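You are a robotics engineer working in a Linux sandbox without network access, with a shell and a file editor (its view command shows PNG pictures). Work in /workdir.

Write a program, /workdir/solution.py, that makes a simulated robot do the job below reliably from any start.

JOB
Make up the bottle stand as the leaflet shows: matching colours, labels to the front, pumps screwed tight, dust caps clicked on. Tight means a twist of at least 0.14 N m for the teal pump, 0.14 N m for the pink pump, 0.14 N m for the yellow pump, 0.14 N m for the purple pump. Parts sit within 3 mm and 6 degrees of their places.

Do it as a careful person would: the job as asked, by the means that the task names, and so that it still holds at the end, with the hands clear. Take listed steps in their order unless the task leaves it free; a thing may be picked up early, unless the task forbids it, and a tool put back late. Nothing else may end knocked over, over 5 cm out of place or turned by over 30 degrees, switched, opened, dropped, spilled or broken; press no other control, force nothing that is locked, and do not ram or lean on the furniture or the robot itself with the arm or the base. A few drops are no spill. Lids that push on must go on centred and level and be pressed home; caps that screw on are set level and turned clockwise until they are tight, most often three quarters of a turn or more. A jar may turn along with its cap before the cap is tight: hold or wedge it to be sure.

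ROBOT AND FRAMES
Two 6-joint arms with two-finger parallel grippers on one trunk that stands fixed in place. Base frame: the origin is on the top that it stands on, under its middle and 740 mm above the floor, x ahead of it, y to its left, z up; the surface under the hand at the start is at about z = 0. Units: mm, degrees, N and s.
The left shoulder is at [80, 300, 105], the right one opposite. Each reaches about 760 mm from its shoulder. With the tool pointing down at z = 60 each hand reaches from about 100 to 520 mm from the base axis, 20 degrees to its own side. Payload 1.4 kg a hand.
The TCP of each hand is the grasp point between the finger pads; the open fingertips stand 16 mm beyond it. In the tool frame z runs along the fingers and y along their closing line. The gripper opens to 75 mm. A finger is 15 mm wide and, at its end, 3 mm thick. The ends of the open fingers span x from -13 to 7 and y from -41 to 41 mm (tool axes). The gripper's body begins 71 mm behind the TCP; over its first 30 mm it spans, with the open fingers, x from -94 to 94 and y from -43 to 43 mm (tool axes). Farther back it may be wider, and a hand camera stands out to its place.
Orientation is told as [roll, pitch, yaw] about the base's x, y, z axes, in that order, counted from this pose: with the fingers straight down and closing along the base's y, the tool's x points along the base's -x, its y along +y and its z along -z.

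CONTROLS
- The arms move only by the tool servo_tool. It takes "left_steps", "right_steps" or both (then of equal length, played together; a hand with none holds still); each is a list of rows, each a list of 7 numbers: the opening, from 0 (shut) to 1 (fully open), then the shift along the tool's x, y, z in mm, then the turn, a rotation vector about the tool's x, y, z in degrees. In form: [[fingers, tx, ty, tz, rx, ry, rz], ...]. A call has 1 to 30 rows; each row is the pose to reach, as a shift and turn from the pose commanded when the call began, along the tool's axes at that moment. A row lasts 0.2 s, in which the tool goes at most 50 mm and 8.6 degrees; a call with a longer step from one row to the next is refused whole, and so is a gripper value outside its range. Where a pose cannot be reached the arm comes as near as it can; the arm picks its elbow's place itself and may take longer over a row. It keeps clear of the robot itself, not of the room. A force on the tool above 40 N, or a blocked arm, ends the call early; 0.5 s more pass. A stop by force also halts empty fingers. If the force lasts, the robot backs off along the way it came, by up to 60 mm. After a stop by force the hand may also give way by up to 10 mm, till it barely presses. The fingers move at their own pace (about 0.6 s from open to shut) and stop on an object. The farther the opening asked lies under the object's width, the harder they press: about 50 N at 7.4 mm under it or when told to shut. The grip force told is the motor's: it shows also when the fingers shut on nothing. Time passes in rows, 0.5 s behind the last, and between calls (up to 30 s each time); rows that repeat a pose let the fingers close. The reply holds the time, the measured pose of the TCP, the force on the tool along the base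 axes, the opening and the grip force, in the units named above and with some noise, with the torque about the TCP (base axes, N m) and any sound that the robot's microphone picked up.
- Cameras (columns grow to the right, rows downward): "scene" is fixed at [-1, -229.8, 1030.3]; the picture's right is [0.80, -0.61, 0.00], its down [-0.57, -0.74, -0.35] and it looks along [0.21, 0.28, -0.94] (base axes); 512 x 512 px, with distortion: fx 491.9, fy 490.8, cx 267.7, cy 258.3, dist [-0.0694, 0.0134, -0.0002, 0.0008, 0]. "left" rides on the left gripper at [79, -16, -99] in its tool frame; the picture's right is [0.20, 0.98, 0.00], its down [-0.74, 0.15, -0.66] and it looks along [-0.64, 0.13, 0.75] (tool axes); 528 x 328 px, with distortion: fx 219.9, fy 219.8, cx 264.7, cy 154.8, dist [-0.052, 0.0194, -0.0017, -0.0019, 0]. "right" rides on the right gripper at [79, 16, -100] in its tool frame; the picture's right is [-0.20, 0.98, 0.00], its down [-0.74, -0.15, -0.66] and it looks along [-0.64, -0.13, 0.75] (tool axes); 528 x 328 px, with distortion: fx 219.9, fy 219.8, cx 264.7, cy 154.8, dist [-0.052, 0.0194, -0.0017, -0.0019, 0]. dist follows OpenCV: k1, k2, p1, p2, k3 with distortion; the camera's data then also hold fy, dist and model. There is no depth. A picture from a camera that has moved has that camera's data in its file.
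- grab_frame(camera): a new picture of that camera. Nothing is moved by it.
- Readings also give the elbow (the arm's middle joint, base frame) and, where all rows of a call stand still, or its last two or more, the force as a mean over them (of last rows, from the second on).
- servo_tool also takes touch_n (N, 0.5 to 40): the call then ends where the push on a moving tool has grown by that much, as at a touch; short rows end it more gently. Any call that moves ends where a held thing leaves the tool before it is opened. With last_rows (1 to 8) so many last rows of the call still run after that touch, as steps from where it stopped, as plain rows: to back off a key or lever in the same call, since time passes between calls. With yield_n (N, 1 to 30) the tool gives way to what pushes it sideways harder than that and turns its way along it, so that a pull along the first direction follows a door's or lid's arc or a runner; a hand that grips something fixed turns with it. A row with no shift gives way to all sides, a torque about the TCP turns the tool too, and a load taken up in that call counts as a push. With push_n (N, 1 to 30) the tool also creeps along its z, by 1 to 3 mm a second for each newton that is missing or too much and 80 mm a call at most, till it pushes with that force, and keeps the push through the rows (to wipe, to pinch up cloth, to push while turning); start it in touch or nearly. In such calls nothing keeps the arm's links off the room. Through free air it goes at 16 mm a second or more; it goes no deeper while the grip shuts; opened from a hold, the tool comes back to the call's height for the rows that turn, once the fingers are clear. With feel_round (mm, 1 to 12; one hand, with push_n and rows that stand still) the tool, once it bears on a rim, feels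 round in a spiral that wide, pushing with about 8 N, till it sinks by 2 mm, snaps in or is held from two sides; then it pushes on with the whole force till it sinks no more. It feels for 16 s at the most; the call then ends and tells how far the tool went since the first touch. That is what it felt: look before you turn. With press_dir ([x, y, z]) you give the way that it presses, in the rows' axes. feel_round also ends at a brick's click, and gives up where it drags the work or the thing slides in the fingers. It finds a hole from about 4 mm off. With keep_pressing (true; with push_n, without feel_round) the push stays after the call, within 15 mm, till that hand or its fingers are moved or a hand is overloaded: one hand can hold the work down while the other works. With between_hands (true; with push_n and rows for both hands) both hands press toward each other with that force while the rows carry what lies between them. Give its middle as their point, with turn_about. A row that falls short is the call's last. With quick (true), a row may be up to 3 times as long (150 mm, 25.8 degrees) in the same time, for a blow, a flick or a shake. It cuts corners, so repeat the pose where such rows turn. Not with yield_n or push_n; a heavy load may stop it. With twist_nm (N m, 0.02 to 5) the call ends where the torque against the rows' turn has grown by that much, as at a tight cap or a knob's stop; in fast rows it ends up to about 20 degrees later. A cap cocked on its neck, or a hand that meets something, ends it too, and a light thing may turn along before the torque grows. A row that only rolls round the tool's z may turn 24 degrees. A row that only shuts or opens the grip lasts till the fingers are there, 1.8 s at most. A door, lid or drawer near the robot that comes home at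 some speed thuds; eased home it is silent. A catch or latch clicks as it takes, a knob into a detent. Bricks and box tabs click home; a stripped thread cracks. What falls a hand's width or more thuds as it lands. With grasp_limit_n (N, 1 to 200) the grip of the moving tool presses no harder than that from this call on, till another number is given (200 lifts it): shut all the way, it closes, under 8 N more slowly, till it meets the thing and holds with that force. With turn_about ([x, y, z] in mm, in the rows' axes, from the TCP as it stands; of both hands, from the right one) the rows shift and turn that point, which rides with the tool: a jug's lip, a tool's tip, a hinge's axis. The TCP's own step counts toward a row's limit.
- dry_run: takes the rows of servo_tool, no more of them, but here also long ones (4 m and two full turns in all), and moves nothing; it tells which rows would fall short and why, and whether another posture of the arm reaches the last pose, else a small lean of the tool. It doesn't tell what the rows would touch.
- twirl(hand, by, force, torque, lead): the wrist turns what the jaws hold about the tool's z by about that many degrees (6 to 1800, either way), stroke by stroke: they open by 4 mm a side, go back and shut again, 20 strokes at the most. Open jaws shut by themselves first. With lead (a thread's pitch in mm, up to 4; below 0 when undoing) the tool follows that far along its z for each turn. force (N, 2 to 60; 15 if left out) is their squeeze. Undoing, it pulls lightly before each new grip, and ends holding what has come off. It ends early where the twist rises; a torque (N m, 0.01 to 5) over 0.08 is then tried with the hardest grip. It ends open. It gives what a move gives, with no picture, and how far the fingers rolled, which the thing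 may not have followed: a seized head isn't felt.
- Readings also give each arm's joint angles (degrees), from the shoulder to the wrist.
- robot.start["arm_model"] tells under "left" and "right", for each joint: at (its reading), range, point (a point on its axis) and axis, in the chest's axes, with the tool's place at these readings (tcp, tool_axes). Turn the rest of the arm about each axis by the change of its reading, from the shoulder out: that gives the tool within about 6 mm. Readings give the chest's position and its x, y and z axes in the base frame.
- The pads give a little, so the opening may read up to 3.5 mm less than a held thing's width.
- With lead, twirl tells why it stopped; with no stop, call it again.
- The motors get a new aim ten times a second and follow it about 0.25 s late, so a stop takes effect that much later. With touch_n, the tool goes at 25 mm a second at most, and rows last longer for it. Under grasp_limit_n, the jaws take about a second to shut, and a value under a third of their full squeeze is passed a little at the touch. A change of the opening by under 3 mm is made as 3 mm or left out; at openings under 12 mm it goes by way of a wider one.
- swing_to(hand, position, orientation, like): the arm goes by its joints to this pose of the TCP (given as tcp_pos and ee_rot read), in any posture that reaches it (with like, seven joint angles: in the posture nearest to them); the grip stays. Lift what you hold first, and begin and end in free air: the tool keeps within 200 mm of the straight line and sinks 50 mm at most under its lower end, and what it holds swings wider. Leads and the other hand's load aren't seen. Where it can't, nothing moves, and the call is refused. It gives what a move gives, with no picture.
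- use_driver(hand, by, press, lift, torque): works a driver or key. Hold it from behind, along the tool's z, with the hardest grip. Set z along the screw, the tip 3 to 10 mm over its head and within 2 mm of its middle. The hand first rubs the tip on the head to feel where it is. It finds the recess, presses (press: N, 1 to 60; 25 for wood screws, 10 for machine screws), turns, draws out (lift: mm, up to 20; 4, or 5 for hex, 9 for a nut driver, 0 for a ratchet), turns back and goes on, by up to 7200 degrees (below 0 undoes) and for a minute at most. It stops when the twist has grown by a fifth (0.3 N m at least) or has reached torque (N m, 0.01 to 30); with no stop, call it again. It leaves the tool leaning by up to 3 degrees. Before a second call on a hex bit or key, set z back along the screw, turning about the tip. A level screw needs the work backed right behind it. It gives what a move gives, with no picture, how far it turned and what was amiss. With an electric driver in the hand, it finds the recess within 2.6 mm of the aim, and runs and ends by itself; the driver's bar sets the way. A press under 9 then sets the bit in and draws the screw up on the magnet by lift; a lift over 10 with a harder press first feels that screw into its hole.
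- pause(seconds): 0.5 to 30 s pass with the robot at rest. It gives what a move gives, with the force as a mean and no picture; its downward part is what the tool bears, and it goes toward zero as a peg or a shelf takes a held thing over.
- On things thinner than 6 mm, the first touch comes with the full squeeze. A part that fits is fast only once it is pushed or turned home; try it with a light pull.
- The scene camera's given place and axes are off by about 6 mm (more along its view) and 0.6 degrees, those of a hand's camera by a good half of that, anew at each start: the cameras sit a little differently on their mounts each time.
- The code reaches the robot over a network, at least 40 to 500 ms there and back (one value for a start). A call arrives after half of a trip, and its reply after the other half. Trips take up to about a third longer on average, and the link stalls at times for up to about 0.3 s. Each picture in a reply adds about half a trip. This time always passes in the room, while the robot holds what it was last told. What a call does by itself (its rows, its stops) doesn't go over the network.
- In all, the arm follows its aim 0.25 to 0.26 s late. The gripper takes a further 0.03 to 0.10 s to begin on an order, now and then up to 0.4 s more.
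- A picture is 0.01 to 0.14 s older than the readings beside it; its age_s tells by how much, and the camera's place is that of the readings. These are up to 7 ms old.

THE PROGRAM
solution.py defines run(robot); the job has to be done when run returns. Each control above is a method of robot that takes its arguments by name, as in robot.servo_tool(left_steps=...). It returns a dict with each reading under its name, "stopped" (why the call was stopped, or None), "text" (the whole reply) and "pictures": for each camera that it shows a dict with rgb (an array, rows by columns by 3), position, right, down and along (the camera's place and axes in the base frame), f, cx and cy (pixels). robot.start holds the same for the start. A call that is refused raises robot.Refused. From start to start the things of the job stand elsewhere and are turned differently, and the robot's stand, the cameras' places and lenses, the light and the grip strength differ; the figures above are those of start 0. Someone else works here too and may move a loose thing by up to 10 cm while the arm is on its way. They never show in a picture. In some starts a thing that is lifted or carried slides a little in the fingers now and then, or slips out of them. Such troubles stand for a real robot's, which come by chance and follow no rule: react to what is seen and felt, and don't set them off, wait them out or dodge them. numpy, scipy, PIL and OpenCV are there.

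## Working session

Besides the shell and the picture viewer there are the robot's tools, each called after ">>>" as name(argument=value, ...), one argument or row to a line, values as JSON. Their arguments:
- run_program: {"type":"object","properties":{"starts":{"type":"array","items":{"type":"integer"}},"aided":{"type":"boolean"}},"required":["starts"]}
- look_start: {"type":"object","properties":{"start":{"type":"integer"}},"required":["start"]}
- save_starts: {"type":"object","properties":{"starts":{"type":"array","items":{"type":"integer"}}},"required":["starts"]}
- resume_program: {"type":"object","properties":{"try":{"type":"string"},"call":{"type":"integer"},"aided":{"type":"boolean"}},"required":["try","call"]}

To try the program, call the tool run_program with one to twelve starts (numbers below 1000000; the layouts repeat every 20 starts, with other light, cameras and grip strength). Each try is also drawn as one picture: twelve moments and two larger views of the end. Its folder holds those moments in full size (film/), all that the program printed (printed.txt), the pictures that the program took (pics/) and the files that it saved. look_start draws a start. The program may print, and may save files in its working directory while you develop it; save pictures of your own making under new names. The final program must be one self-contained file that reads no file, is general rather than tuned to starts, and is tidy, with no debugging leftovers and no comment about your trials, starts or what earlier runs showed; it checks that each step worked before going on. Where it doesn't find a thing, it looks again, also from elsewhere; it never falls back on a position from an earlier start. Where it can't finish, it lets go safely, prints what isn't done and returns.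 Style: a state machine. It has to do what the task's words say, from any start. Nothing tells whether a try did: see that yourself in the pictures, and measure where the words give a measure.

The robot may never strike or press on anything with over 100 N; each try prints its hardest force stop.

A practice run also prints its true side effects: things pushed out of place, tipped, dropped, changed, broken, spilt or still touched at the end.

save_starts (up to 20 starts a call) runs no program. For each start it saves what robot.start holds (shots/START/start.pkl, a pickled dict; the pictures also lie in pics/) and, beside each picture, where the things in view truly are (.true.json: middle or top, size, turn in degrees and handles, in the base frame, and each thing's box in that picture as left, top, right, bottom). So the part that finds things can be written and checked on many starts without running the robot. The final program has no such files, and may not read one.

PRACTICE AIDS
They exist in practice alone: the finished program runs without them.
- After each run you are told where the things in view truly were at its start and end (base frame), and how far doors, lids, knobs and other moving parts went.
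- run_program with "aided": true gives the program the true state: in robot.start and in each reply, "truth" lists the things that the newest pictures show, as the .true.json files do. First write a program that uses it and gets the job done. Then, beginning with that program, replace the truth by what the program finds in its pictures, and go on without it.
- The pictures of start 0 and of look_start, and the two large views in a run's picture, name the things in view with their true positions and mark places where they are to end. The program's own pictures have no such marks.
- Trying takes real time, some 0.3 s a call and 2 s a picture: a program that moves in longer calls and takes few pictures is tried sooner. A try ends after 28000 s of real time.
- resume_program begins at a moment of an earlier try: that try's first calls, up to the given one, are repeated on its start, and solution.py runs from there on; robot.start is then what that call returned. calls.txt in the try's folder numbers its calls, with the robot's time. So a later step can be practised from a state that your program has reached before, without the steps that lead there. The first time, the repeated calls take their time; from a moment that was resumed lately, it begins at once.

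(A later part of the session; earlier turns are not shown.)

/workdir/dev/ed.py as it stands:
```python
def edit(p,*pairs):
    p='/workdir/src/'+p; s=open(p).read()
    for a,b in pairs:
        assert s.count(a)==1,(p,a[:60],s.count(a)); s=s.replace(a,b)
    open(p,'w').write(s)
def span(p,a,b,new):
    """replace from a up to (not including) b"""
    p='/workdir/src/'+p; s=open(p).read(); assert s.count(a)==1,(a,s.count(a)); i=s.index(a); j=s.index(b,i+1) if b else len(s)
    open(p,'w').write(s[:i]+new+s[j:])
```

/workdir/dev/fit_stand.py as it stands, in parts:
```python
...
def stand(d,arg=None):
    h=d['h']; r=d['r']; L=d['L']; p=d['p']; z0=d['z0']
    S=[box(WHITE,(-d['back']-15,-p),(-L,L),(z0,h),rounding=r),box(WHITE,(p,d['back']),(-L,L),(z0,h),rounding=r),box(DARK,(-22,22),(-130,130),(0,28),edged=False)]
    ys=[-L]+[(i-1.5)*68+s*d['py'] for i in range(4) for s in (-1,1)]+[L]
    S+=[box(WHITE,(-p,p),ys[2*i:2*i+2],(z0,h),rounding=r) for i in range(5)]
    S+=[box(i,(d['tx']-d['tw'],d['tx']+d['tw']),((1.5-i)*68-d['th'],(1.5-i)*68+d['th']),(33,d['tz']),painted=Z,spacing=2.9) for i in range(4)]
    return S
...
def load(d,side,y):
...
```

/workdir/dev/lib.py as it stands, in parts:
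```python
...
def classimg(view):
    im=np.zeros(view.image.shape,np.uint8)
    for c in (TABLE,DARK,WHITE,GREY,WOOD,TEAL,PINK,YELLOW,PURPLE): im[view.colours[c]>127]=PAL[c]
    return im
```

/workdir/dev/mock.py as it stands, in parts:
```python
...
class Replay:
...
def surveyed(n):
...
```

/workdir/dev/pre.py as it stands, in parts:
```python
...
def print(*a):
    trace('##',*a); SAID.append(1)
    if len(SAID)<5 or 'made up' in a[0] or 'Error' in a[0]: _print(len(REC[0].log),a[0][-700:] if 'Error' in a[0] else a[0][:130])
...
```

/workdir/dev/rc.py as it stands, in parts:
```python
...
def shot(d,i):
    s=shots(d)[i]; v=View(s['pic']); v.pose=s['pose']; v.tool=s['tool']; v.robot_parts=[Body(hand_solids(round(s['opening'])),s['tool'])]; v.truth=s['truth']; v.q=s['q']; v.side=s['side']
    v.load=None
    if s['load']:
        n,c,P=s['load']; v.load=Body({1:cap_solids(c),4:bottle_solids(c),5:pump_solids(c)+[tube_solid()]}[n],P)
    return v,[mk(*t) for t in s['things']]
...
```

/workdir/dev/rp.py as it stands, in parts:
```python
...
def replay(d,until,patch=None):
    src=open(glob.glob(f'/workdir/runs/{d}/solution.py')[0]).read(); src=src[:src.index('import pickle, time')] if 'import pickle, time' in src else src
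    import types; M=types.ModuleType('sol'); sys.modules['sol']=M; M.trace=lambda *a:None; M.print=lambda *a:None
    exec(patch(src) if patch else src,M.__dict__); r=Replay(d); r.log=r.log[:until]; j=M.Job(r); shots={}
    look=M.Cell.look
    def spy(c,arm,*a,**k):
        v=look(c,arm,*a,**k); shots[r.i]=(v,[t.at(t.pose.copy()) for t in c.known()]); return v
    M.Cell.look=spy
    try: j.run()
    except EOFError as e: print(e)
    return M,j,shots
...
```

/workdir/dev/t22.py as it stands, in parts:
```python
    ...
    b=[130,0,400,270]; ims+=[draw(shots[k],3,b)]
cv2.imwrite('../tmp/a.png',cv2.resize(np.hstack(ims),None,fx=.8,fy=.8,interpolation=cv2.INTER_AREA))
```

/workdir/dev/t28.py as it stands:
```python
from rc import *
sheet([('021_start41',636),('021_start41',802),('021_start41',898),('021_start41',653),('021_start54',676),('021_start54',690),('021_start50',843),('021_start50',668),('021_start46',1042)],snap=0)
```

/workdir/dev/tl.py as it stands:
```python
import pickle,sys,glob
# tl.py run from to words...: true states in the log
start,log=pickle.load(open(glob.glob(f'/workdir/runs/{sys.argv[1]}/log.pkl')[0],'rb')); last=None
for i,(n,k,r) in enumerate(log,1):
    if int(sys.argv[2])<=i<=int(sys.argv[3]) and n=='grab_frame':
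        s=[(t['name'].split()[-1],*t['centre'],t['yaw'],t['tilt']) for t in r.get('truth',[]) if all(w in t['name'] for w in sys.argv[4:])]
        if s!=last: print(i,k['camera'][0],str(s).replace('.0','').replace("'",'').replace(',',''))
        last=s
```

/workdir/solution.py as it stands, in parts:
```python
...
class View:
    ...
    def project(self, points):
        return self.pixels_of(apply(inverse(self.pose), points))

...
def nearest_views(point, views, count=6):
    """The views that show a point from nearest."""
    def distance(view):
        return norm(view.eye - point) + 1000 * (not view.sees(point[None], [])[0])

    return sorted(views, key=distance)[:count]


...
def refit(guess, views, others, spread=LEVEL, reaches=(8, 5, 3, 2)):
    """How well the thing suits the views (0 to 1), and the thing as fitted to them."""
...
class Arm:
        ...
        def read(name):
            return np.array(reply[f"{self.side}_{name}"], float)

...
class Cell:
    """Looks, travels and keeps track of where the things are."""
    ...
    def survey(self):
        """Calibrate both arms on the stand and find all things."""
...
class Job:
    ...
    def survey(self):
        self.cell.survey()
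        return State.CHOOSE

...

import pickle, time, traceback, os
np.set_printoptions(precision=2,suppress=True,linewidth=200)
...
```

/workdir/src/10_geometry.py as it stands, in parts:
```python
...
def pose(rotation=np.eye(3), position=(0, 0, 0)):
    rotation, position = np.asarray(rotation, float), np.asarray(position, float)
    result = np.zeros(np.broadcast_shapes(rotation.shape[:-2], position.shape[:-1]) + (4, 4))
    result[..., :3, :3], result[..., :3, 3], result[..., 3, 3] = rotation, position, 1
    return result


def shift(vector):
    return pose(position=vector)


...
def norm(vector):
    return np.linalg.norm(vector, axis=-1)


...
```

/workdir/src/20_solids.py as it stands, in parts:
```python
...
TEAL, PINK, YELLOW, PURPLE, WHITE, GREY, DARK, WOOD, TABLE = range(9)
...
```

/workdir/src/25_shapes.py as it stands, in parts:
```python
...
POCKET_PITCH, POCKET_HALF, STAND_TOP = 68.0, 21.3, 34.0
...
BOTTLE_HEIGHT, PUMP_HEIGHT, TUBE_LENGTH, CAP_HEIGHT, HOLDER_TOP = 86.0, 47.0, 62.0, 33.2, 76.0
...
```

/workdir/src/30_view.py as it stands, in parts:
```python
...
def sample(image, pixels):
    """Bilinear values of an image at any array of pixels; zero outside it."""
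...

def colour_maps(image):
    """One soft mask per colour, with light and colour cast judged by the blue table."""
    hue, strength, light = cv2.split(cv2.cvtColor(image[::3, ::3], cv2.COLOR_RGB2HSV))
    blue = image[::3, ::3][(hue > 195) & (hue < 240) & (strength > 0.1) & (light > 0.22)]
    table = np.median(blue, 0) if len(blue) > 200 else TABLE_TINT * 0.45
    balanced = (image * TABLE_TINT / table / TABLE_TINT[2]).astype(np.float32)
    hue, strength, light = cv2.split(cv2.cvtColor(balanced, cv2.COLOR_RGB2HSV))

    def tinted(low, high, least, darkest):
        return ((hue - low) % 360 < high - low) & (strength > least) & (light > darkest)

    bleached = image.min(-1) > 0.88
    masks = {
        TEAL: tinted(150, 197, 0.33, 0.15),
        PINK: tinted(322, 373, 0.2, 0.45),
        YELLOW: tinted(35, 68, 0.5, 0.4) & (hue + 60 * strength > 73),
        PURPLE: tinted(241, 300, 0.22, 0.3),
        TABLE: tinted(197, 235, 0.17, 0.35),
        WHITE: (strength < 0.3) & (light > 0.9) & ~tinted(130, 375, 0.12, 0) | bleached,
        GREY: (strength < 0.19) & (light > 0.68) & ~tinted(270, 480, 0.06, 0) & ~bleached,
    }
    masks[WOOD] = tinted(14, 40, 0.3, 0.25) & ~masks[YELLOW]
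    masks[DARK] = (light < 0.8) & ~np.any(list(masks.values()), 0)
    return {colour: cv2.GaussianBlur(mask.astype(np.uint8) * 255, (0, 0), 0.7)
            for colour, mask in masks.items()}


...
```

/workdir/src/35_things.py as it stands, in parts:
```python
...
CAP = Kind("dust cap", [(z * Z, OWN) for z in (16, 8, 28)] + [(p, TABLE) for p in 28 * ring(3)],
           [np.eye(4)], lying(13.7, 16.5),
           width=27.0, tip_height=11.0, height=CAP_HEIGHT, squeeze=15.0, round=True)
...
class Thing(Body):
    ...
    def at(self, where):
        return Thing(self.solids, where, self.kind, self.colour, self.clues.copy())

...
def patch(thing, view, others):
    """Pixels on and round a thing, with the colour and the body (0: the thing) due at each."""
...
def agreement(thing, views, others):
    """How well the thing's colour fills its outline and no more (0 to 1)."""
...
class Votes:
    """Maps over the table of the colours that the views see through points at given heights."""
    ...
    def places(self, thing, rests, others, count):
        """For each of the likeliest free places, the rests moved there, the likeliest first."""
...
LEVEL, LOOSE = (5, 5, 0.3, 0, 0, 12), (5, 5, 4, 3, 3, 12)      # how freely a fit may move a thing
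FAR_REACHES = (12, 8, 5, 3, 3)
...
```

View /workdir/tmp/a.png

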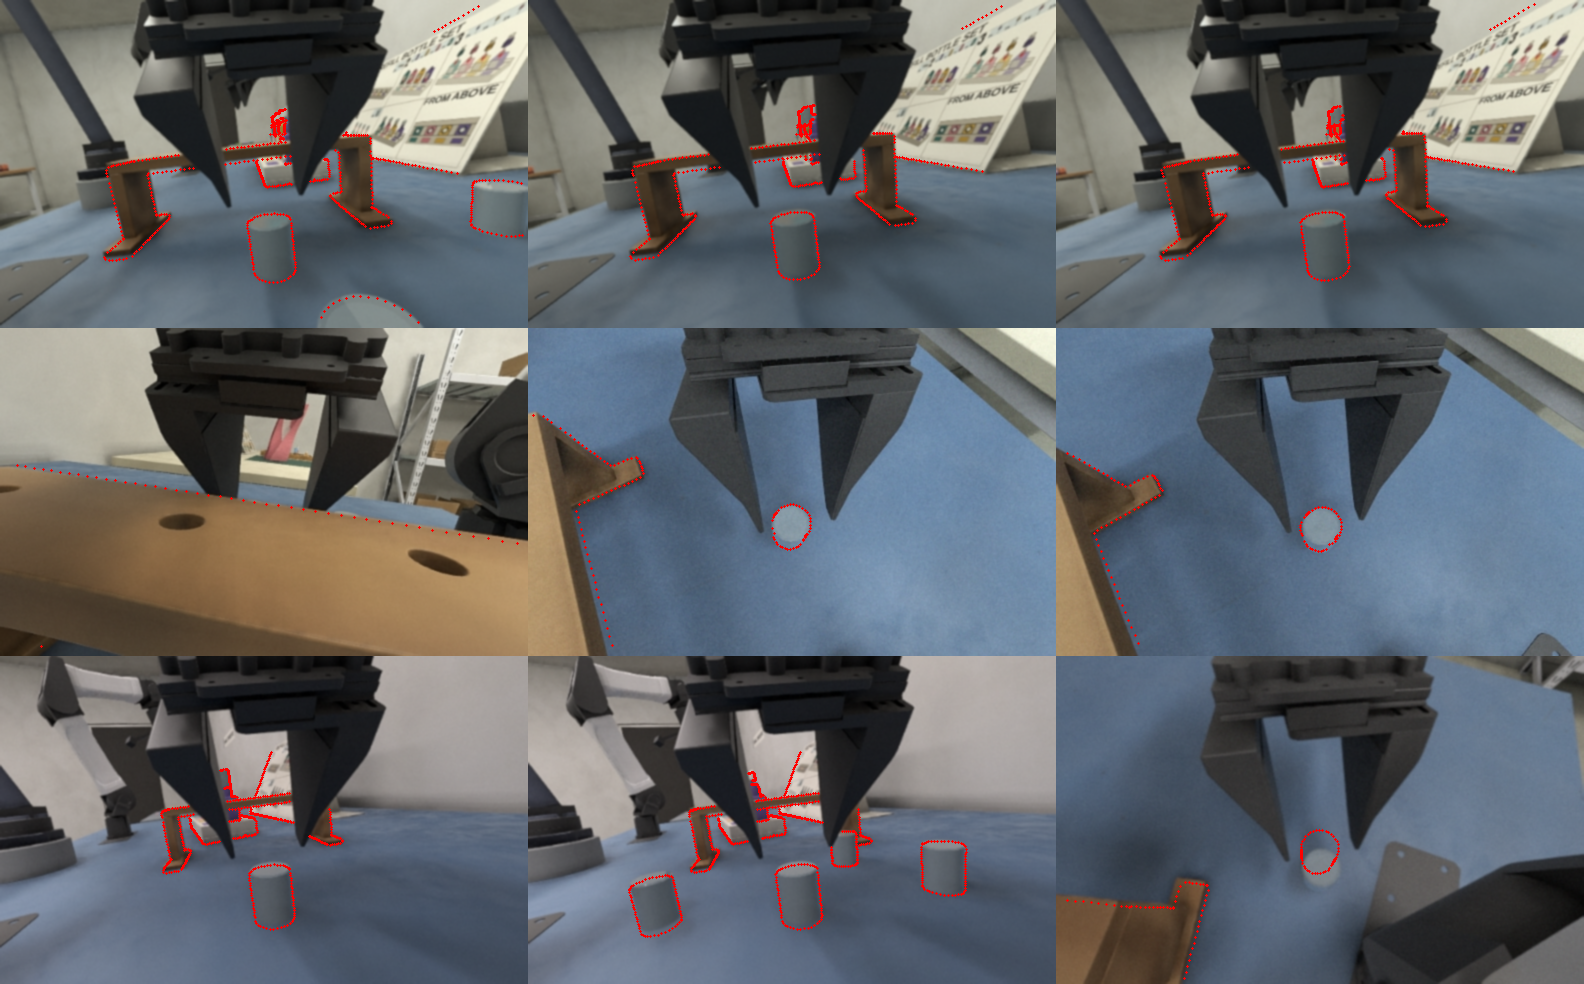

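```bash
cd /workdir/dev; cat > t29.py <<'E'
from rc import *
ims=[]
for d,i in [('021_start41',636),('021_start54',676),('021_start50',668),('021_start46',1042),('021_start48',631),('021_start40',702)]:
    v,things=shot(d,i); im=v.image
    hue, strength, light = cv2.split(cv2.cvtColor(im[::3, ::3], cv2.COLOR_RGB2HSV))
    blue = im[::3, ::3][(hue > 195) & (hue < 240) & (strength > 0.1) & (light > 0.22)]; table=np.median(blue,0)
    L=np.log((im+.01)/(table+.01)); c=L[...,0]-L[...,2]; g=L[...,1]-(L[...,0]+L[...,2])/2; l=L.mean(-1)
    print(d,table,np.log(table[0]/table[2]))
    for t in things:
        if t.kind is CAP:
            px,col,own=patch(t,v,[o for o in things if o is not t])
            if (own==0).sum()>50:
                f=lambda m,k:np.percentile(sample(m.astype(np.float32),px[k]),[10,50,90]) if k.sum() else None
                print('  in',f(c,own==0),f(g,own==0),f(l,own==0),'out',f(c,own<0),f(g,own<0),f(l,own<0),t.pose[2,3].round())
    ims.append(np.hstack([cv2.applyColorMap(np.uint8((x*k+.5).clip(0,1)*255),cv2.COLORMAP_TURBO)[::-1,::-1] for x,k in ((c,1.25),(g,5),(l,.7))]))
cv2.imwrite('../tmp/a.png',cv2.resize(np.vstack(ims),None,fx=.7,fy=.7,interpolation=cv2.INTER_AREA))
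E
python t29.py
```

```text
021_start41 [0.35 0.41 0.46] -0.27274874
  in [0.06 0.13 0.2 ] [0.01 0.02 0.03] [-0.29 -0.11  0.15] out [-0.02  0.01  0.04] [-0.01 -0.    0.  ] [-0.34 -0.08  0.07] 0.0
  in [0.1  0.14 0.23] [0.01 0.02 0.02] [-0.09  0.09  0.38] out [-0.06 -0.01  0.09] [-0.    0.    0.01] [-0.06  0.01  0.19] 0.0
021_start54 [0.39 0.49 0.61] -0.43412963
  in [0.04 0.1  0.25] [0.   0.01 0.02] [-0.    0.07  0.2 ] out [-0.01  0.02  0.04] [-0.01 -0.    0.01] [-0.24 -0.08  0.03] 0.0
  in [0.16 0.23 0.24] [0.   0.02 0.02] [0.08 0.18 0.2 ] out [-0.01  0.02  0.05] [-0.01 -0.    0.01] [-0.26 -0.11  0.03] 3.0
021_start50 [0.36 0.4  0.48] -0.29096583
  in [0.04 0.14 0.24] [0.01 0.02 0.03] [-0.29 -0.09  0.28] out [-0.05 -0.03  0.02] [-0.01 -0.    0.  ] [-0.23 -0.05  0.04] 0.0
  in [0.06 0.14 0.3 ] [0.01 0.02 0.03] [-0.26 -0.08  0.  ] out [-0.04 -0.01  0.04] [-0.01 -0.    0.  ] [-0.19 -0.09 -0.01] 0.0
  in [0.03 0.14 0.23] [0.01 0.02 0.03] [-0.24 -0.06  0.24] out [-0.06 -0.03  0.01] [-0.    0.    0.01] [-0.19 -0.12  0.08] 0.0
  in [0.05 0.12 0.16] [0.   0.02 0.03] [-0.27 -0.11  0.09] out [-0.    0.03  0.06] [-0.01 -0.    0.01] [0.01 0.15 0.27] 0.0
021_start46 [0.34 0.41 0.49] -0.3661281
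  in [0.03 0.13 0.26] [-0.01  0.01  0.02] [-0.19  0.06  0.24] out [0.   0.06 0.25] [-0.01 -0.    0.02] [-0.17  0.05  0.23] 0.0
021_start48 [0.43 0.5  0.57] -0.27877623
  in [0.08 0.19 0.26] [-0.    0.01  0.01] [-0.17 -0.09  0.16] out [-0.01  0.    0.03] [-0.01 -0.    0.  ] [-0.25 -0.1   0.01] 0.0
  in [0.09 0.19 0.26] [-0.    0.01  0.02] [-0.22 -0.07  0.16] out [-0.02  0.    0.05] [-0.01 -0.    0.01] [-0.12 -0.02  0.02] 0.0
  in [0.1  0.19 0.26] [-0.    0.01  0.02] [-0.14 -0.04  0.13] out [-0.01  0.01  0.05] [-0.01 -0.    0.  ] [-0.13 -0.06  0.03] 0.0
  in [0.13 0.2  0.26] [0.   0.01 0.02] [-0.16 -0.05  0.12] out [0.01 0.03 0.08] [-0.01 -0.01  0.  ] [-0.13 -0.06  0.  ] 0.0
021_start40 [0.33 0.41 0.49] -0.40287837
  in [0.12 0.2  0.27] [0.01 0.02 0.02] [-0.17 -0.02  0.21] out [-0.01  0.01  0.04] [-0.    0.    0.01] [-0.21 -0.1   0.01] 0.0
  in [0.13 0.19 0.34] [-0.    0.02  0.02] [-0.25 -0.07  0.12] out [-0.01  0.04  0.08] [-0.01 -0.    0.  ] [-0.34 -0.12  0.04] 0.0
  in [0.12 0.19 0.25] [0.01 0.02 0.02] [-0.14  0.    0.21] out [0.01 0.04 0.13] [-0.    0.    0.01] [-0.07  0.04  0.08] 0.0
```

View /workdir/tmp/a.png

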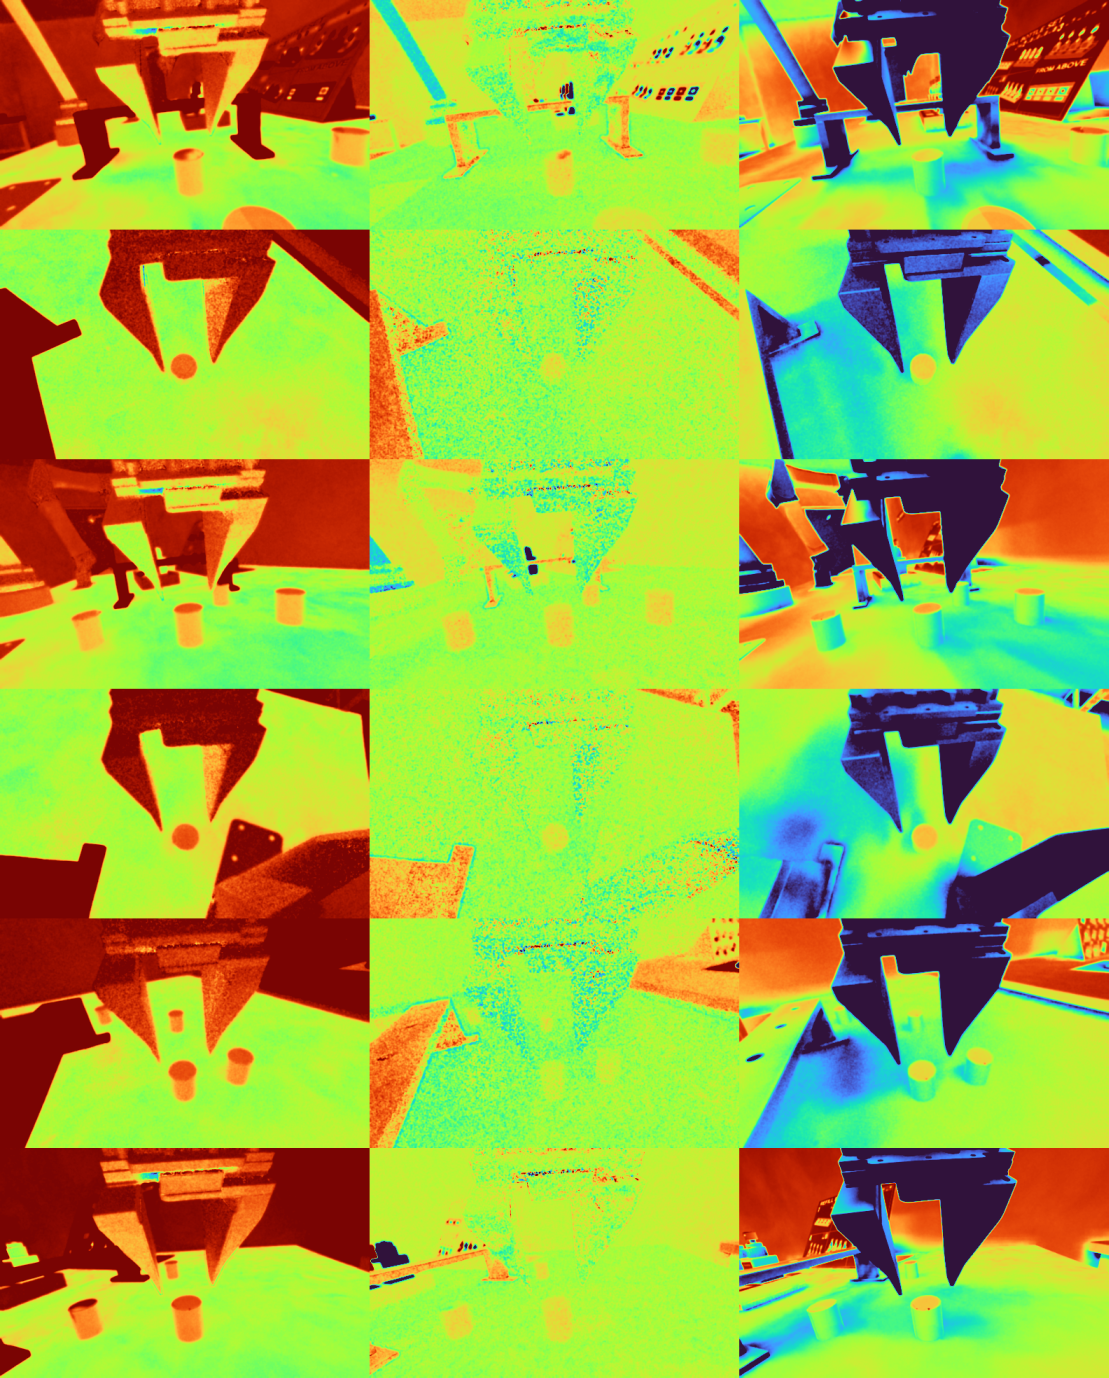

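```bash
cd /workdir/dev; grep -l 'sv{' *.py; cat cache.py; ls ../tmp | tr '\n' ' '; head -c 1500 ../runs/021_start54/trace.txt | head -5; python tl.py 021_start54 0 140 cap | cut -c1-200 | tail -12
```

```text
cache.py
mock.py
t17.py
from mock import *
# cache calibration and view readings of the surveys, and complete the truth
def merged(log):
    out=[]
    for n,k,r in log:
        for t in r.get('truth',[]) if n=='grab_frame' else []:
            same=[u for u in out if u['name']==t['name'] and ('cap' not in t['name'] or norm(np.subtract(u['centre'],t['centre']))<5)]
            if not same: out.append(t)
            elif norm(np.subtract(same[0]['centre'],t['centre']))>3: print('moved',t['name']); same[0].update(t)
    return out
for n in map(int,sys.argv[1:]):
    r=Replay('01[56]_start%d'%(n+20)); c=Cell(r); c.survey(); T=merged(r.log)
    print(n,len(T),compare(c,true_things(T)),flush=True)
    pics=[x[2]['pictures'][x[1]['camera']] for x in r.log if x[0]=='grab_frame' and x[1]['camera']!='scene']
    pickle.dump(dict(start=r.start,truth=T,stand=c.stand.pose,cal=[a.calibration.__dict__ for a in c.arms],views=[(p,v.arm.side,v.q,v.slack) for p,v in zip(pics,c.views)]),open(f'/workdir/tmp/sv{n}.pkl','wb'))
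a.png b.png c.png cal1.pkl cal_021_start40.pkl cal_021_start50.pkl d.png found0.pkl found1.pkl found10.pkl found11.pkl found12.pkl found13.pkl found14.pkl found15.pkl found16.pkl found17.pkl found18.pkl found19.pkl found2.pkl found3.pkl found4.pkl found5.pkl found6.pkl found7.pkl found8.pkl found9.pkl h0.5.png h0.png h1.png held.pkl loaderr.npy o1 o2 shots_021_start40.pkl shots_021_start41.pkl shots_021_start46.pkl shots_021_start48.pkl shots_021_start50.pkl shots_021_start54.pkl standposes.pkl sv0.pkl sv1.pkl sv10.pkl sv11.pkl sv12.pkl sv13.pkl sv14.pkl sv15.pkl sv16.pkl sv17.pkl sv18.pkl sv19.pkl sv2.pkl sv3.pkl sv4.pkl sv5.pkl sv6.pkl sv7.pkl sv8.pkl sv9.pkl truth.pkl 118 plan teal bottle left 0 0.33 0
120 stand [ 1.52 -0.42 -1.36 0.14 0.17 0.06] 73 75
120 confirm teal bottle 0.86 [-0.2 0.6 0.14 -0. 0. 0.21] [ 4.52 -1.9 0. 0. ]
126 load [-0.4 -0.66 -0.64 0.04 0.11 0.34] 139 150 39.50 0.43
126 stand [ 0.62 0.53 1.14 -0.09 0.13 0.25] 54 56
5 l [(cap 380 -309 17 -7 0) (cap 449 -116 17 -116 0) (cap 253 -301 17 -121 0)]
19 l [(cap 138 -266 17 -77 0) (cap 380 -309 17 -7 0) (cap 449 -116 17 -116 0) (cap 253 -301 17 -121 0)]
21 l [(cap 380 -309 17 -7 0) (cap 449 -116 17 -116 0) (cap 253 -301 17 -121 0)]
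34 l [(cap 138 -266 17 -77 0) (cap 380 -309 17 -7 0) (cap 449 -116 17 -116 0) (cap 253 -301 17 -121 0)]
83 r [(cap 138 -266 17 -77 0) (cap 380 -309 17 -7 0) (cap 253 -301 17 -121 0)]
85 r [(cap 138 -266 17 -77 0) (cap 380 -309 17 -7 0) (cap 449 -116 17 -116 0) (cap 253 -301 17 -121 0)]
87 r [(cap 138 -266 17 -77 0) (cap 380 -309 17 -7 0) (cap 253 -301 17 -121 0)]
94 l [(cap 138 -266 17 -77 0) (cap 380 -309 17 -7 0) (cap 449 -116 17 -116 0) (cap 253 -301 17 -121 0)]
114 l [(cap 138 -266 17 -77 0) (cap 380 -309 17 -7 0) (cap 253 -301 17 -121 0)]
139 l [(cap 138 -266 17 -77 0) (cap 380 -309 17 -7 0) (cap 449 -116 17 -116 0) (cap 253 -301 17 -121 0)]
```

```bash
cd /workdir/dev; cat > cache2.py <<'E'
# cache2.py RUN...: survey views of a run -> tmp/svN.pkl (N = start)
from mock import *
import types
for d in sys.argv[1:]:
    n=int(d.split('start')[1]); src=open(f'/workdir/runs/{d}/solution.py').read(); src=src[:src.index('import pickle, time')]
    M=types.ModuleType('sol'); sys.modules['sol']=M; M.trace=lambda *a:None; exec(src,M.__dict__); r=Replay(d); c=M.Cell(r); got=[]
    def stop(views,things): got.extend(views); raise EOFError
    c.find_things=stop
    try: c.survey()
    except EOFError: pass
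    pics=[x[2]['pictures'][x[1]['camera']] for x in r.log[:r.i] if x[0]=='grab_frame' and x[1]['camera']!='scene']
    T=pickle.load(open(f'/workdir/tmp/sv{n%20}.pkl','rb'))['truth']
    pickle.dump(dict(start=r.start,truth=T,stand=c.stand.pose,cal=[a.calibration.__dict__ for a in c.arms],views=[(p,v.arm.side,v.q,v.slack) for p,v in zip(pics,got)]),open(f'/workdir/tmp/sv{n}.pkl','wb'))
E
python cache2.py 021_start40 021_start41 021_start46 021_start48 021_start50 021_start54
cat > all.sh <<'E'
#!/bin/bash
export OMP_NUM_THREADS=1; cd /workdir; L=($(ls tmp/sv*.pkl | sed 's/[^0-9]//g' | sort -n)); h=$((${#L[@]}/2)); (python $1 ${L[@]:0:h} > tmp/o1 2>&1 &  python $1 ${L[@]:h} > tmp/o2 2>&1; wait); cat tmp/o1 tmp/o2
E
cat > t30.py <<'E'
from mock import *
c,views,true=surveyed(int(sys.argv[1])); ims=[]
for t in [t for t in true if t.kind is CAP]:
    row=[]
    for v in nearest_views(t.middle,views):
        p=v.project(t.middle).clip(40,v.size-40).astype(int); sl=np.s_[p[1]-40:p[1]+40,p[0]-40:p[0]+40]
        row+=[np.uint8(v.image[sl][...,::-1]*255),classimg(v)[sl]]
    ims.append(np.hstack(row)); print(t.pose[:2,3],refit(t,nearest_views(t.middle,views),[o for o in true if o is not t])[0])
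cv2.imwrite('../tmp/a.png',cv2.resize(np.vstack(ims),None,fx=1.5,fy=1.5))
E
python t30.py 54
```

```text
[ 143.92 -285.97] 0.60726195008906
[ 385.78 -329.7 ] 0.7667355665772476
[ 455.37 -136.91] 0.7028832770174914
[ 258.81 -321.32] 0.6838521739713826
```

View /workdir/tmp/a.png

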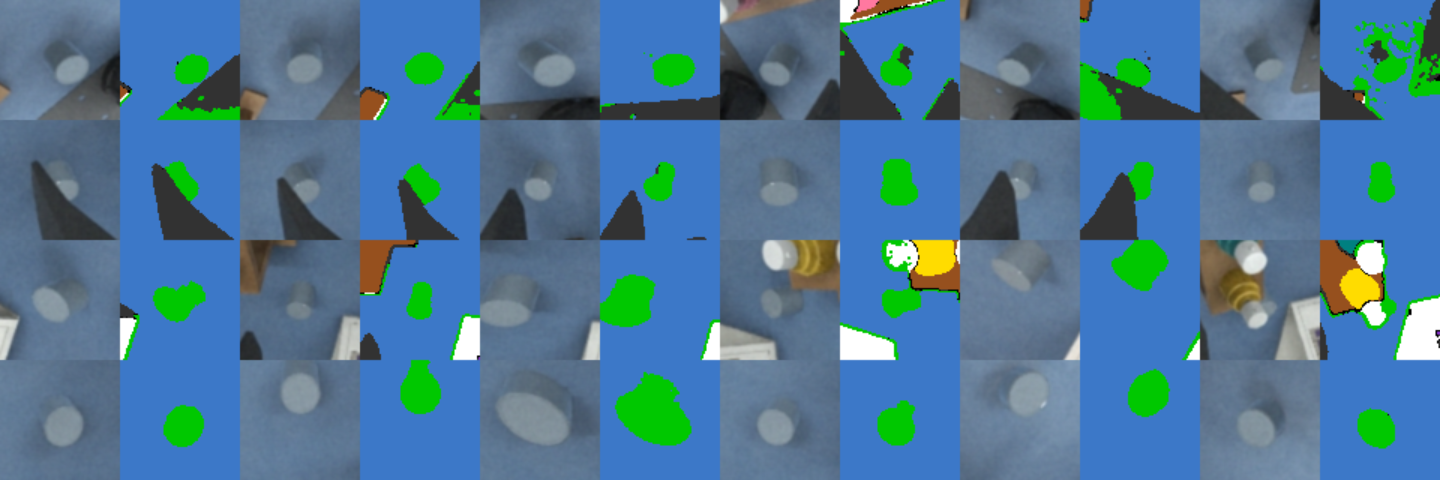

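```bash
cd /workdir/dev; cat > e14.py <<'E'
from ed import *
edit('30_view.py',('''    bleached = image.min(-1) > 0.88
''','''    bleached, bluish = image.min(-1) > 0.88, tinted(197, 235, 0.17, 0.35)
    pale = strength < local_mean(strength, bluish & (strength > 0.21), 0.288) - 0.05
'''),
('''        TABLE: tinted(197, 235, 0.17, 0.35),
''','''        TABLE: bluish & ~pale,
'''),
('''GREY: (strength < 0.19) & (light > 0.68) & ~tinted(270, 480, 0.06, 0) & ~bleached,''','''GREY: pale & (light > 0.72 - strength) & ~tinted(270, 480, 0.06, 0) & ~bleached,'''),
('''def colour_maps(image):''','''def local_mean(values, mask, usual):
    """The mean of the masked values round each pixel; where there are none, the usual value."""
    total, count = (cv2.blur(cv2.blur(np.float32(layer), (61, 61)), (61, 61)) for layer in (values * mask, mask))
    return (total + 0.05 * usual) / (count + 0.05)


def colour_maps(image):'''))
E
python e14.py; python t30.py 54
```

```text
[ 143.92 -285.97] 0.6482233345592088
[ 385.78 -329.7 ] 0.8053225476799176
[ 455.37 -136.91] 0.7018414235210825
[ 258.81 -321.32] 0.6948712775316557
```

View /workdir/tmp/a.png

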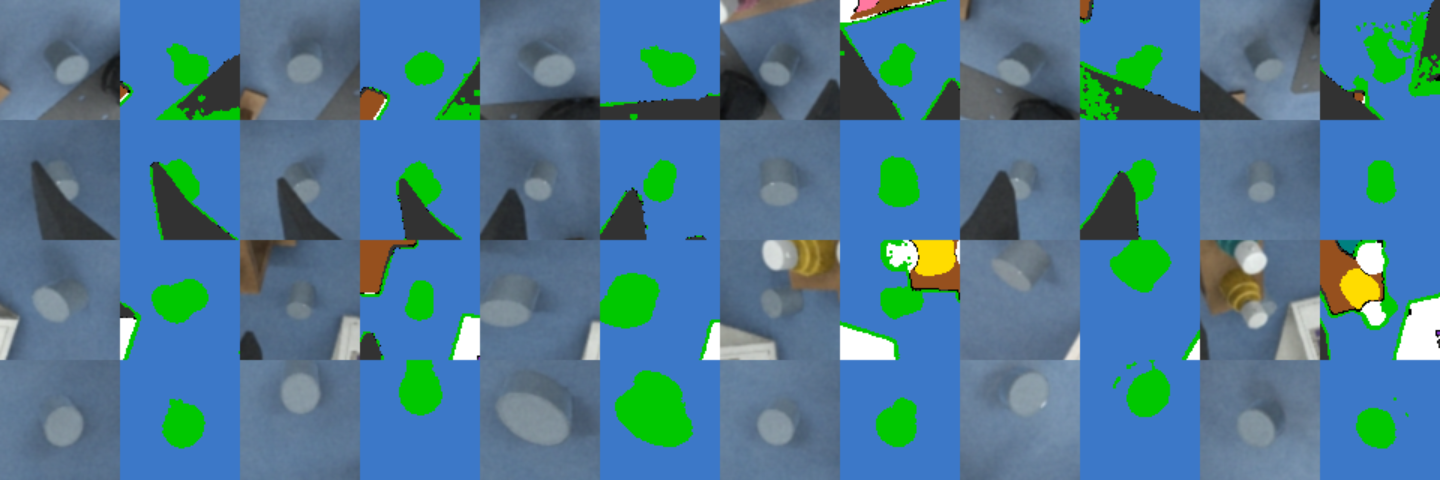

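```bash
cd /workdir/dev; cat > t31.py <<'E'
from mock import *
for n in map(int,sys.argv[1:]):
    c,views,true=surveyed(n); votes=Votes(views); caps=[t for t in true if t.kind is CAP]; others=[t for t in true if t.kind is not CAP]; th=c.caps[0]; out=[]
    def ev(g,others,spread):
        vs=nearest_views(g.middle,views); s,f=refit(g,vs,others,spread,FAR_REACHES); a=agreement(f,vs,others); return s,f,a
    for pl in votes.places(th,CAP.rests,others,8):
        g=th.at(pl[0]); s,f,a=ev(g,others,LEVEL); e=min(norm(f.middle-u.middle) for u in caps)
        out.append(('T' if e<6 else 'f')+'%.0f(%.0f)'%(100*s,100*a))
    out.append('|')
    for h,rests in ((0,CAP.fallen),(STAND_TOP,CAP.fallen),(STAND_TOP,CAP.rests),(HOLDER_TOP,CAP.fallen)):
        b=max([ev(th.at(g),true,LOOSE)[0] for pl in votes.places(th,shift(h*Z)@rests,true,3) for g in pl[:3]],default=0); out.append('%.0f'%(100*b))
    print(n,*out,flush=True)
E
time ./all.sh dev/t31.py
```

```text
0 T70(77) T72(65) T81(79) T76(86) f29(35) f14(9) f32(37) f25(33) | 37 82 88 33
1 T76(83) T74(88) T78(79) T64(54) f18(17) f23(20) f16(13) f23(23) | 54 73 82 33
2 T72(76) T65(86) T72(80) T70(72) f31(35) f18(16) f25(26) f16(14) | 44 68 88 36
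3 T73(82) T78(77) T71(85) T68(66) f43(43) f24(27) f17(20) f30(38) | 50 68 68 28
4 T80(86) T59(69) T79(82) T78(86) f16(11) f19(20) f33(35) f26(45) | 37 62 82 32
5 T78(82) T71(69) T71(87) T72(73) f40(46) f25(29) f22(26) f36(39) | 38 76 88 40
6 T63(55) T80(86) T65(57) T74(86) f37(45) f22(24) f18(15) f41(39) | 41 74 24 31
7 T72(87) T74(87) T68(75) T70(70) f24(23) f21(22) f24(20) f20(15) | 34 48 60 38
8 T76(81) T70(85) T76(79) T66(81) f22(27) f29(34) f24(44) f14(12) | 34 62 81 30
9 T67(77) T80(86) T73(78) T72(70) f29(30) f20(27) f20(22) f21(17) | 38 78 72 30
10 T71(84) T64(59) T68(87) T77(86) f23(26) f32(40) f15(19) f24(25) | 39 55 39 32
11 T70(71) T79(87) T78(77) T72(85) f20(22) f21(28) f33(36) f23(24) | 38 57 43 24
12 T73(74) T68(65) T71(65) T80(86) f24(26) f21(19) f19(20) f34(34) | 34 83 73 33
13 T74(81) T65(69) f34(37) T58(76) T69(70) f35(48) f46(51) f28(32) | 56 73 74 29
14 T72(80) T67(63) T69(85) T75(86) f28(35) f22(25) f24(31) f19(24) | 39 81 69 29
15 T73(86) T75(87) T69(65) T65(75) f27(28) f24(23) f41(43) f21(18) | 44 79 69 37
16 T72(82) T79(85) T71(85) T62(62) f23(31) f34(36) f24(18) f23(43) | 44 62 82 31
17 T74(80) T76(77) T74(85) T76(80) f20(21) f25(20) f15(17) f17(18) | 34 56 81 25
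18 T68(72) T76(84) T78(81) T72(80) f19(16) T77(84) f12(16) f22(42) | 37 62 72 33
19 T74(83) T71(81) T56(69) T68(66) f24(31) f39(43) f18(17) f17(24) | 36 51 77 34
40 T56(78) T80(78) T70(63) T78(87) f25(30) f32(37) f18(19) f16(17) | 35 81 83 35
41 T71(82) T71(88) T79(82) T62(52) f9(12) f26(27) f18(23) f16(15) | 35 88 78 39
46 T64(61) T68(62) T76(85) T72(84) f27(31) f35(43) f40(42) f16(12) | 39 58 55 31
48 T73(84) T72(80) T74(77) T64(80) f29(31) f30(36) f21(19) f44(45) | 37 51 80 34
50 T69(72) T70(84) T68(85) T76(86) f25(32) f29(39) f21(20) f29(39) | 38 84 77 30
54 T71(78) T74(87) T66(67) T80(85) f27(33) f34(38) f20(19) f23(22) | 35 63 76 36
real	4m40.935s
user	8m2.475s
sys	0m2.191s
```

```bash
cd /workdir/runs; for d in 021_*; do echo -n "$d: "; grep ' seat ' $d/trace.txt | sed -E 's/\[ /[/; s/ seat / /; s/(teal|pink|yellow|purple|dust) //; s/\[//' | awk '{printf "%s:%s %s (%.0f) ", $1, substr($2,1,1), $3, $6}'; echo; done
```

```text
021_start40: 139:b 0.73 (-0) 162:b 0.93 (-0) 164:b 0.85 (-0) 190:b 0.81 (-0) 219:b 0.80 (-0) 221:b 0.61 (-0) 297:p 0.90 (8) 356:p 0.90 (1) 403:p 0.89 (9) 461:p 0.91 (1) 518:p 0.88 (8) 578:p 0.90 (1) 634:p 0.90 (9) 694:p 0.89 (2) 731:c 0.81 (2) 742:c 0.81 (0) 779:c 0.78 (1) 790:c 0.76 (0) 827:c 0.71 (1) 838:c 0.73 (0) 873:c 0.86 (2) 886:c 0.86 (1) 896:b 0.59 (-1) 896:b 0.73 (0) 896:b 0.42 (0) 896:b 0.64 (0) 896:p 0.00 (0) 896:p 0.58 (-0) 896:p 0.64 (0) 896:p 0.82 (-0) 896:c 0.73 (1) 896:c 0.72 (0) 896:c 0.73 (1) 896:c 0.79 (1) 897:b 0.22 (1) 900:b 0.38 (0) 904:b 0.44 (0) 934:p 0.00 (0) 936:p 0.00 (0) 938:p 0.00 (0) 950:p 0.00 (-0) 952:p 0.00 (-0) 954:p 0.55 (-0) 970:p 0.00 (0) 972:p 0.00 (0) 974:p 0.00 (0) 986:p 0.00 (-0) 988:p 0.00 (-0) 990:p 0.00 (-0) 1002:p 0.00 (-0) 1004:p 0.00 (-0) 1006:p 0.43 (-0) 1018:p 0.00 (-0) 1020:p 0.00 (-0) 1022:p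 0.00 (-0) 1034:p 0.00 (-0) 1036:p 0.43 (-0) 1038:p 0.43 (-0) 1050:p 0.00 (-0) 1052:p 0.43 (-0) 1054:p 0.43 (-0) 1066:p 0.00 (-0) 1068:p 0.00 (-0) 1070:p 0.00 (-0) 1079:b 0.67 (-1) 1079:b 0.83 (0) 1079:b 0.67 (0) 1079:p 0.51 (-0) 1079:p 0.26 (11) 1079:p 0.74 (-0) 1079:c 0.77 (1) 1079:c 0.73 (0) 1079:c 0.65 (-1) 1079:c 0.78 (2) 
021_start41: 139:b 0.78 (0) 164:b 0.91 (1) 166:b 0.86 (0) 192:b 0.82 (-1) 220:b 0.81 (-0) 280:p 0.90 (9) 339:p 0.89 (1) 377:p 0.88 (9) 436:p 0.90 (1) 475:p 0.87 (9) 536:p 0.87 (0) 570:p 0.87 (9) 630:p 0.88 (1) 713:c 0.78 (2) 727:c 0.82 (1) 768:c 0.80 (1) 779:c 0.81 (0) 919:b 0.53 (-1) 919:b 0.81 (-0) 919:b 0.51 (-0) 919:b 0.69 (-0) 919:p 0.78 (1) 919:p 0.81 (-0) 919:p 0.73 (-0) 919:p 0.85 (1) 919:c 0.74 (1) 919:c 0.81 (0) 
021_start46: 142:b 0.73 (-1) 172:b 0.81 (1) 174:b 0.88 (0) 204:b 0.78 (-1) 230:b 0.83 (-1) 362:p 0.88 (9) 423:p 0.90 (1) 454:p 0.90 (8) 512:p 0.91 (1) 546:p 0.85 (8) 606:p 0.83 (1) 636:p 0.88 (9) 697:p 0.88 (1) 733:c 0.82 (2) 744:c 0.81 (1) 777:c 0.85 (1) 788:c 0.86 (0) 887:c 0.77 (1) 897:c 0.80 (0) 1074:c 0.77 (3) 1084:c 0.82 (1) 1093:b 0.64 (-0) 1093:b 0.76 (-0) 1093:b 0.50 (-0) 1093:b 0.68 (-1) 1093:p 0.77 (-0) 1093:p 0.84 (-0) 1093:p 0.78 (-0) 1093:p 0.83 (-2) 1093:c 0.83 (0) 1093:c 0.79 (1) 1093:c 0.81 (-0) 1093:c 0.78 (-0) 
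021_start48: 137:b 0.86 (-1) 140:b 0.62 (-0) 180:b 0.91 (-0) 182:b 0.86 (0) 210:b 0.87 (-1) 212:b 0.61 (0) 261:b 0.72 (-1) 263:b 0.67 (0) 295:p 0.85 (9) 354:p 0.88 (2) 386:p 0.88 (8) 445:p 0.89 (1) 476:p 0.86 (9) 536:p 0.87 (1) 563:p 0.91 (9) 623:p 0.92 (1) 659:c 0.84 (2) 671:c 0.81 (1) 703:c 0.79 (2) 714:c 0.82 (1) 750:c 0.70 (2) 762:c 0.67 (1) 797:c 0.75 (2) 808:c 0.79 (1) 816:b 0.47 (-2) 816:b 0.73 (0) 816:b 0.52 (0) 816:b 0.69 (-1) 816:p 0.56 (-0) 816:p 0.39 (-0) 816:p 0.00 (0) 816:p 0.00 (0) 816:c 0.78 (-0) 816:c 0.78 (0) 816:c 0.86 (0) 816:c 0.88 (0) 817:b 0.00 (0) 819:b 0.46 (-5) 821:b 0.45 (-1) 832:b 0.48 (-0) 834:b 0.39 (-3) 836:b 0.42 (-1) 874:b 0.74 (-1) 877:b 0.45 (-3) 879:b 0.43 (-0) 890:b 0.00 (-3) 892:b 0.36 (-4) 894:b 0.41 (-1) 961:b 0.00 (-3) 963:b 0.37 (-3) 965:b 0.38 (-1) 976:b 0.00 (-3) 978:b 0.31 (-1) 980:b 0.39 (-1) 1004:p 0.00 (0) 1006:p 0.00 (0) 1008:p 0.00 (0) 1020:p 0.00 (0) 1022:p 0.00 (0) 1024:p 0.00 (0) 1036:p 0.00 (0) 1038:p 0.00 (0) 1040:p 0.00 (0) 1054:p 0.00 (0) 1056:p 0.00 (0) 1058:p 0.63 (0) 1077:p 0.00 (0) 1079:p 0.00 (0) 1081:p 0.62 (-0) 1083:p 0.00 (0) 1085:p 0.00 (0) 1087:p 0.39 (0) 1125:b 0.78 (-1) 1125:b 0.41 (1) 1125:b 0.73 (-1) 1125:p 0.20 (18) 1125:p 0.50 (0) 1125:c 0.80 (-0) 1125:c 0.30 (-4) 1125:c 0.43 (-0) 1125:c 0.86 (-0) 1126:b 0.00 (0) 1128:b 0.33 (-1) 1130:b 0.40 (1) 
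021_start50: 140:b 0.75 (-1) 167:b 0.86 (-0) 213:b 0.80 (-1) 215:b 0.71 (0) 242:b 0.80 (-1) 273:p 0.90 (9) 332:p 0.92 (1) 366:p 0.91 (9) 424:p 0.90 (1) 456:p 0.84 (9) 515:p 0.88 (1) 600:p 0.86 (10) 660:p 0.86 (2) 731:c 0.82 (2) 742:c 0.79 (1) 780:c 0.75 (1) 791:c 0.77 (0) 823:c 0.80 (2) 834:c 0.80 (-0) 882:c 0.79 (3) 893:c 0.81 (2) 901:b 0.53 (-1) 901:b 0.65 (1) 901:b 0.41 (-0) 901:b 0.53 (-1) 901:p 0.61 (-0) 901:p 0.00 (-0) 901:p 0.00 (0) 901:p 0.43 (-0) 901:c 0.80 (0) 901:c 0.82 (0) 901:c 0.80 (0) 901:c 0.81 (0) 902:b 0.31 (-0) 904:b 0.43 (0) 908:b 0.41 (0) 1015:p 0.00 (0) 1017:p 0.00 (0) 1019:p 0.71 (-0) 1042:p 0.00 (0) 1044:p 0.42 (-0) 1046:p 0.71 (-0) 1049:p 0.00 (0) 1051:p 0.62 (-0) 1068:p 0.00 (0) 1070:p 0.62 (-0) 1077:b 0.46 (-0) 1077:b 0.71 (1) 1077:b 0.63 (-0) 1077:p 0.00 (0) 1077:p 0.55 (-0) 1077:p 0.00 (0) 1077:c 0.81 (1) 1077:c 0.84 (0) 1077:c 0.76 (1) 1077:c 0.86 (0) 1078:b 0.00 (0) 1080:b 0.41 (-0) 1082:b 0.46 (-0) 1091:b 0.00 (1) 1093:b 0.40 (-1) 1095:b 0.52 (-1) 1097:p 0.00 (0) 1099:p 0.42 (-0) 1101:p 0.70 (-0) 1120:p 0.00 (0) 1122:p 0.42 (-0) 1124:p 0.71 (-0) 1127:p 0.00 (0) 1129:p 0.62 (-0) 1147:p 0.00 (0) 1149:p 0.62 (-0) 
021_start54: 139:b 0.73 (0) 165:b 0.88 (0) 189:b 0.71 (-1) 191:b 0.74 (-1) 218:b 0.82 (-0) 248:p 0.90 (9) 308:p 0.93 (0) 337:p 0.89 (9) 397:p 0.92 (1) 430:p 0.87 (9) 489:p 0.86 (0) 517:p 0.85 (9) 575:p 0.87 (1) 610:c 0.77 (2) 621:c 0.78 (1) 658:c 0.78 (2) 669:c 0.78 (0) 732:c 0.85 (2) 744:c 0.88 (1) 831:b 0.59 (-1) 831:b 0.81 (1) 831:b 0.50 (-0) 831:b 0.69 (-0) 831:p 0.74 (-0) 831:p 0.56 (-0) 831:p 0.85 (1) 831:p 0.82 (-0) 831:c 0.72 (1) 831:c 0.79 (0) 831:c 0.84 (-0) 
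```

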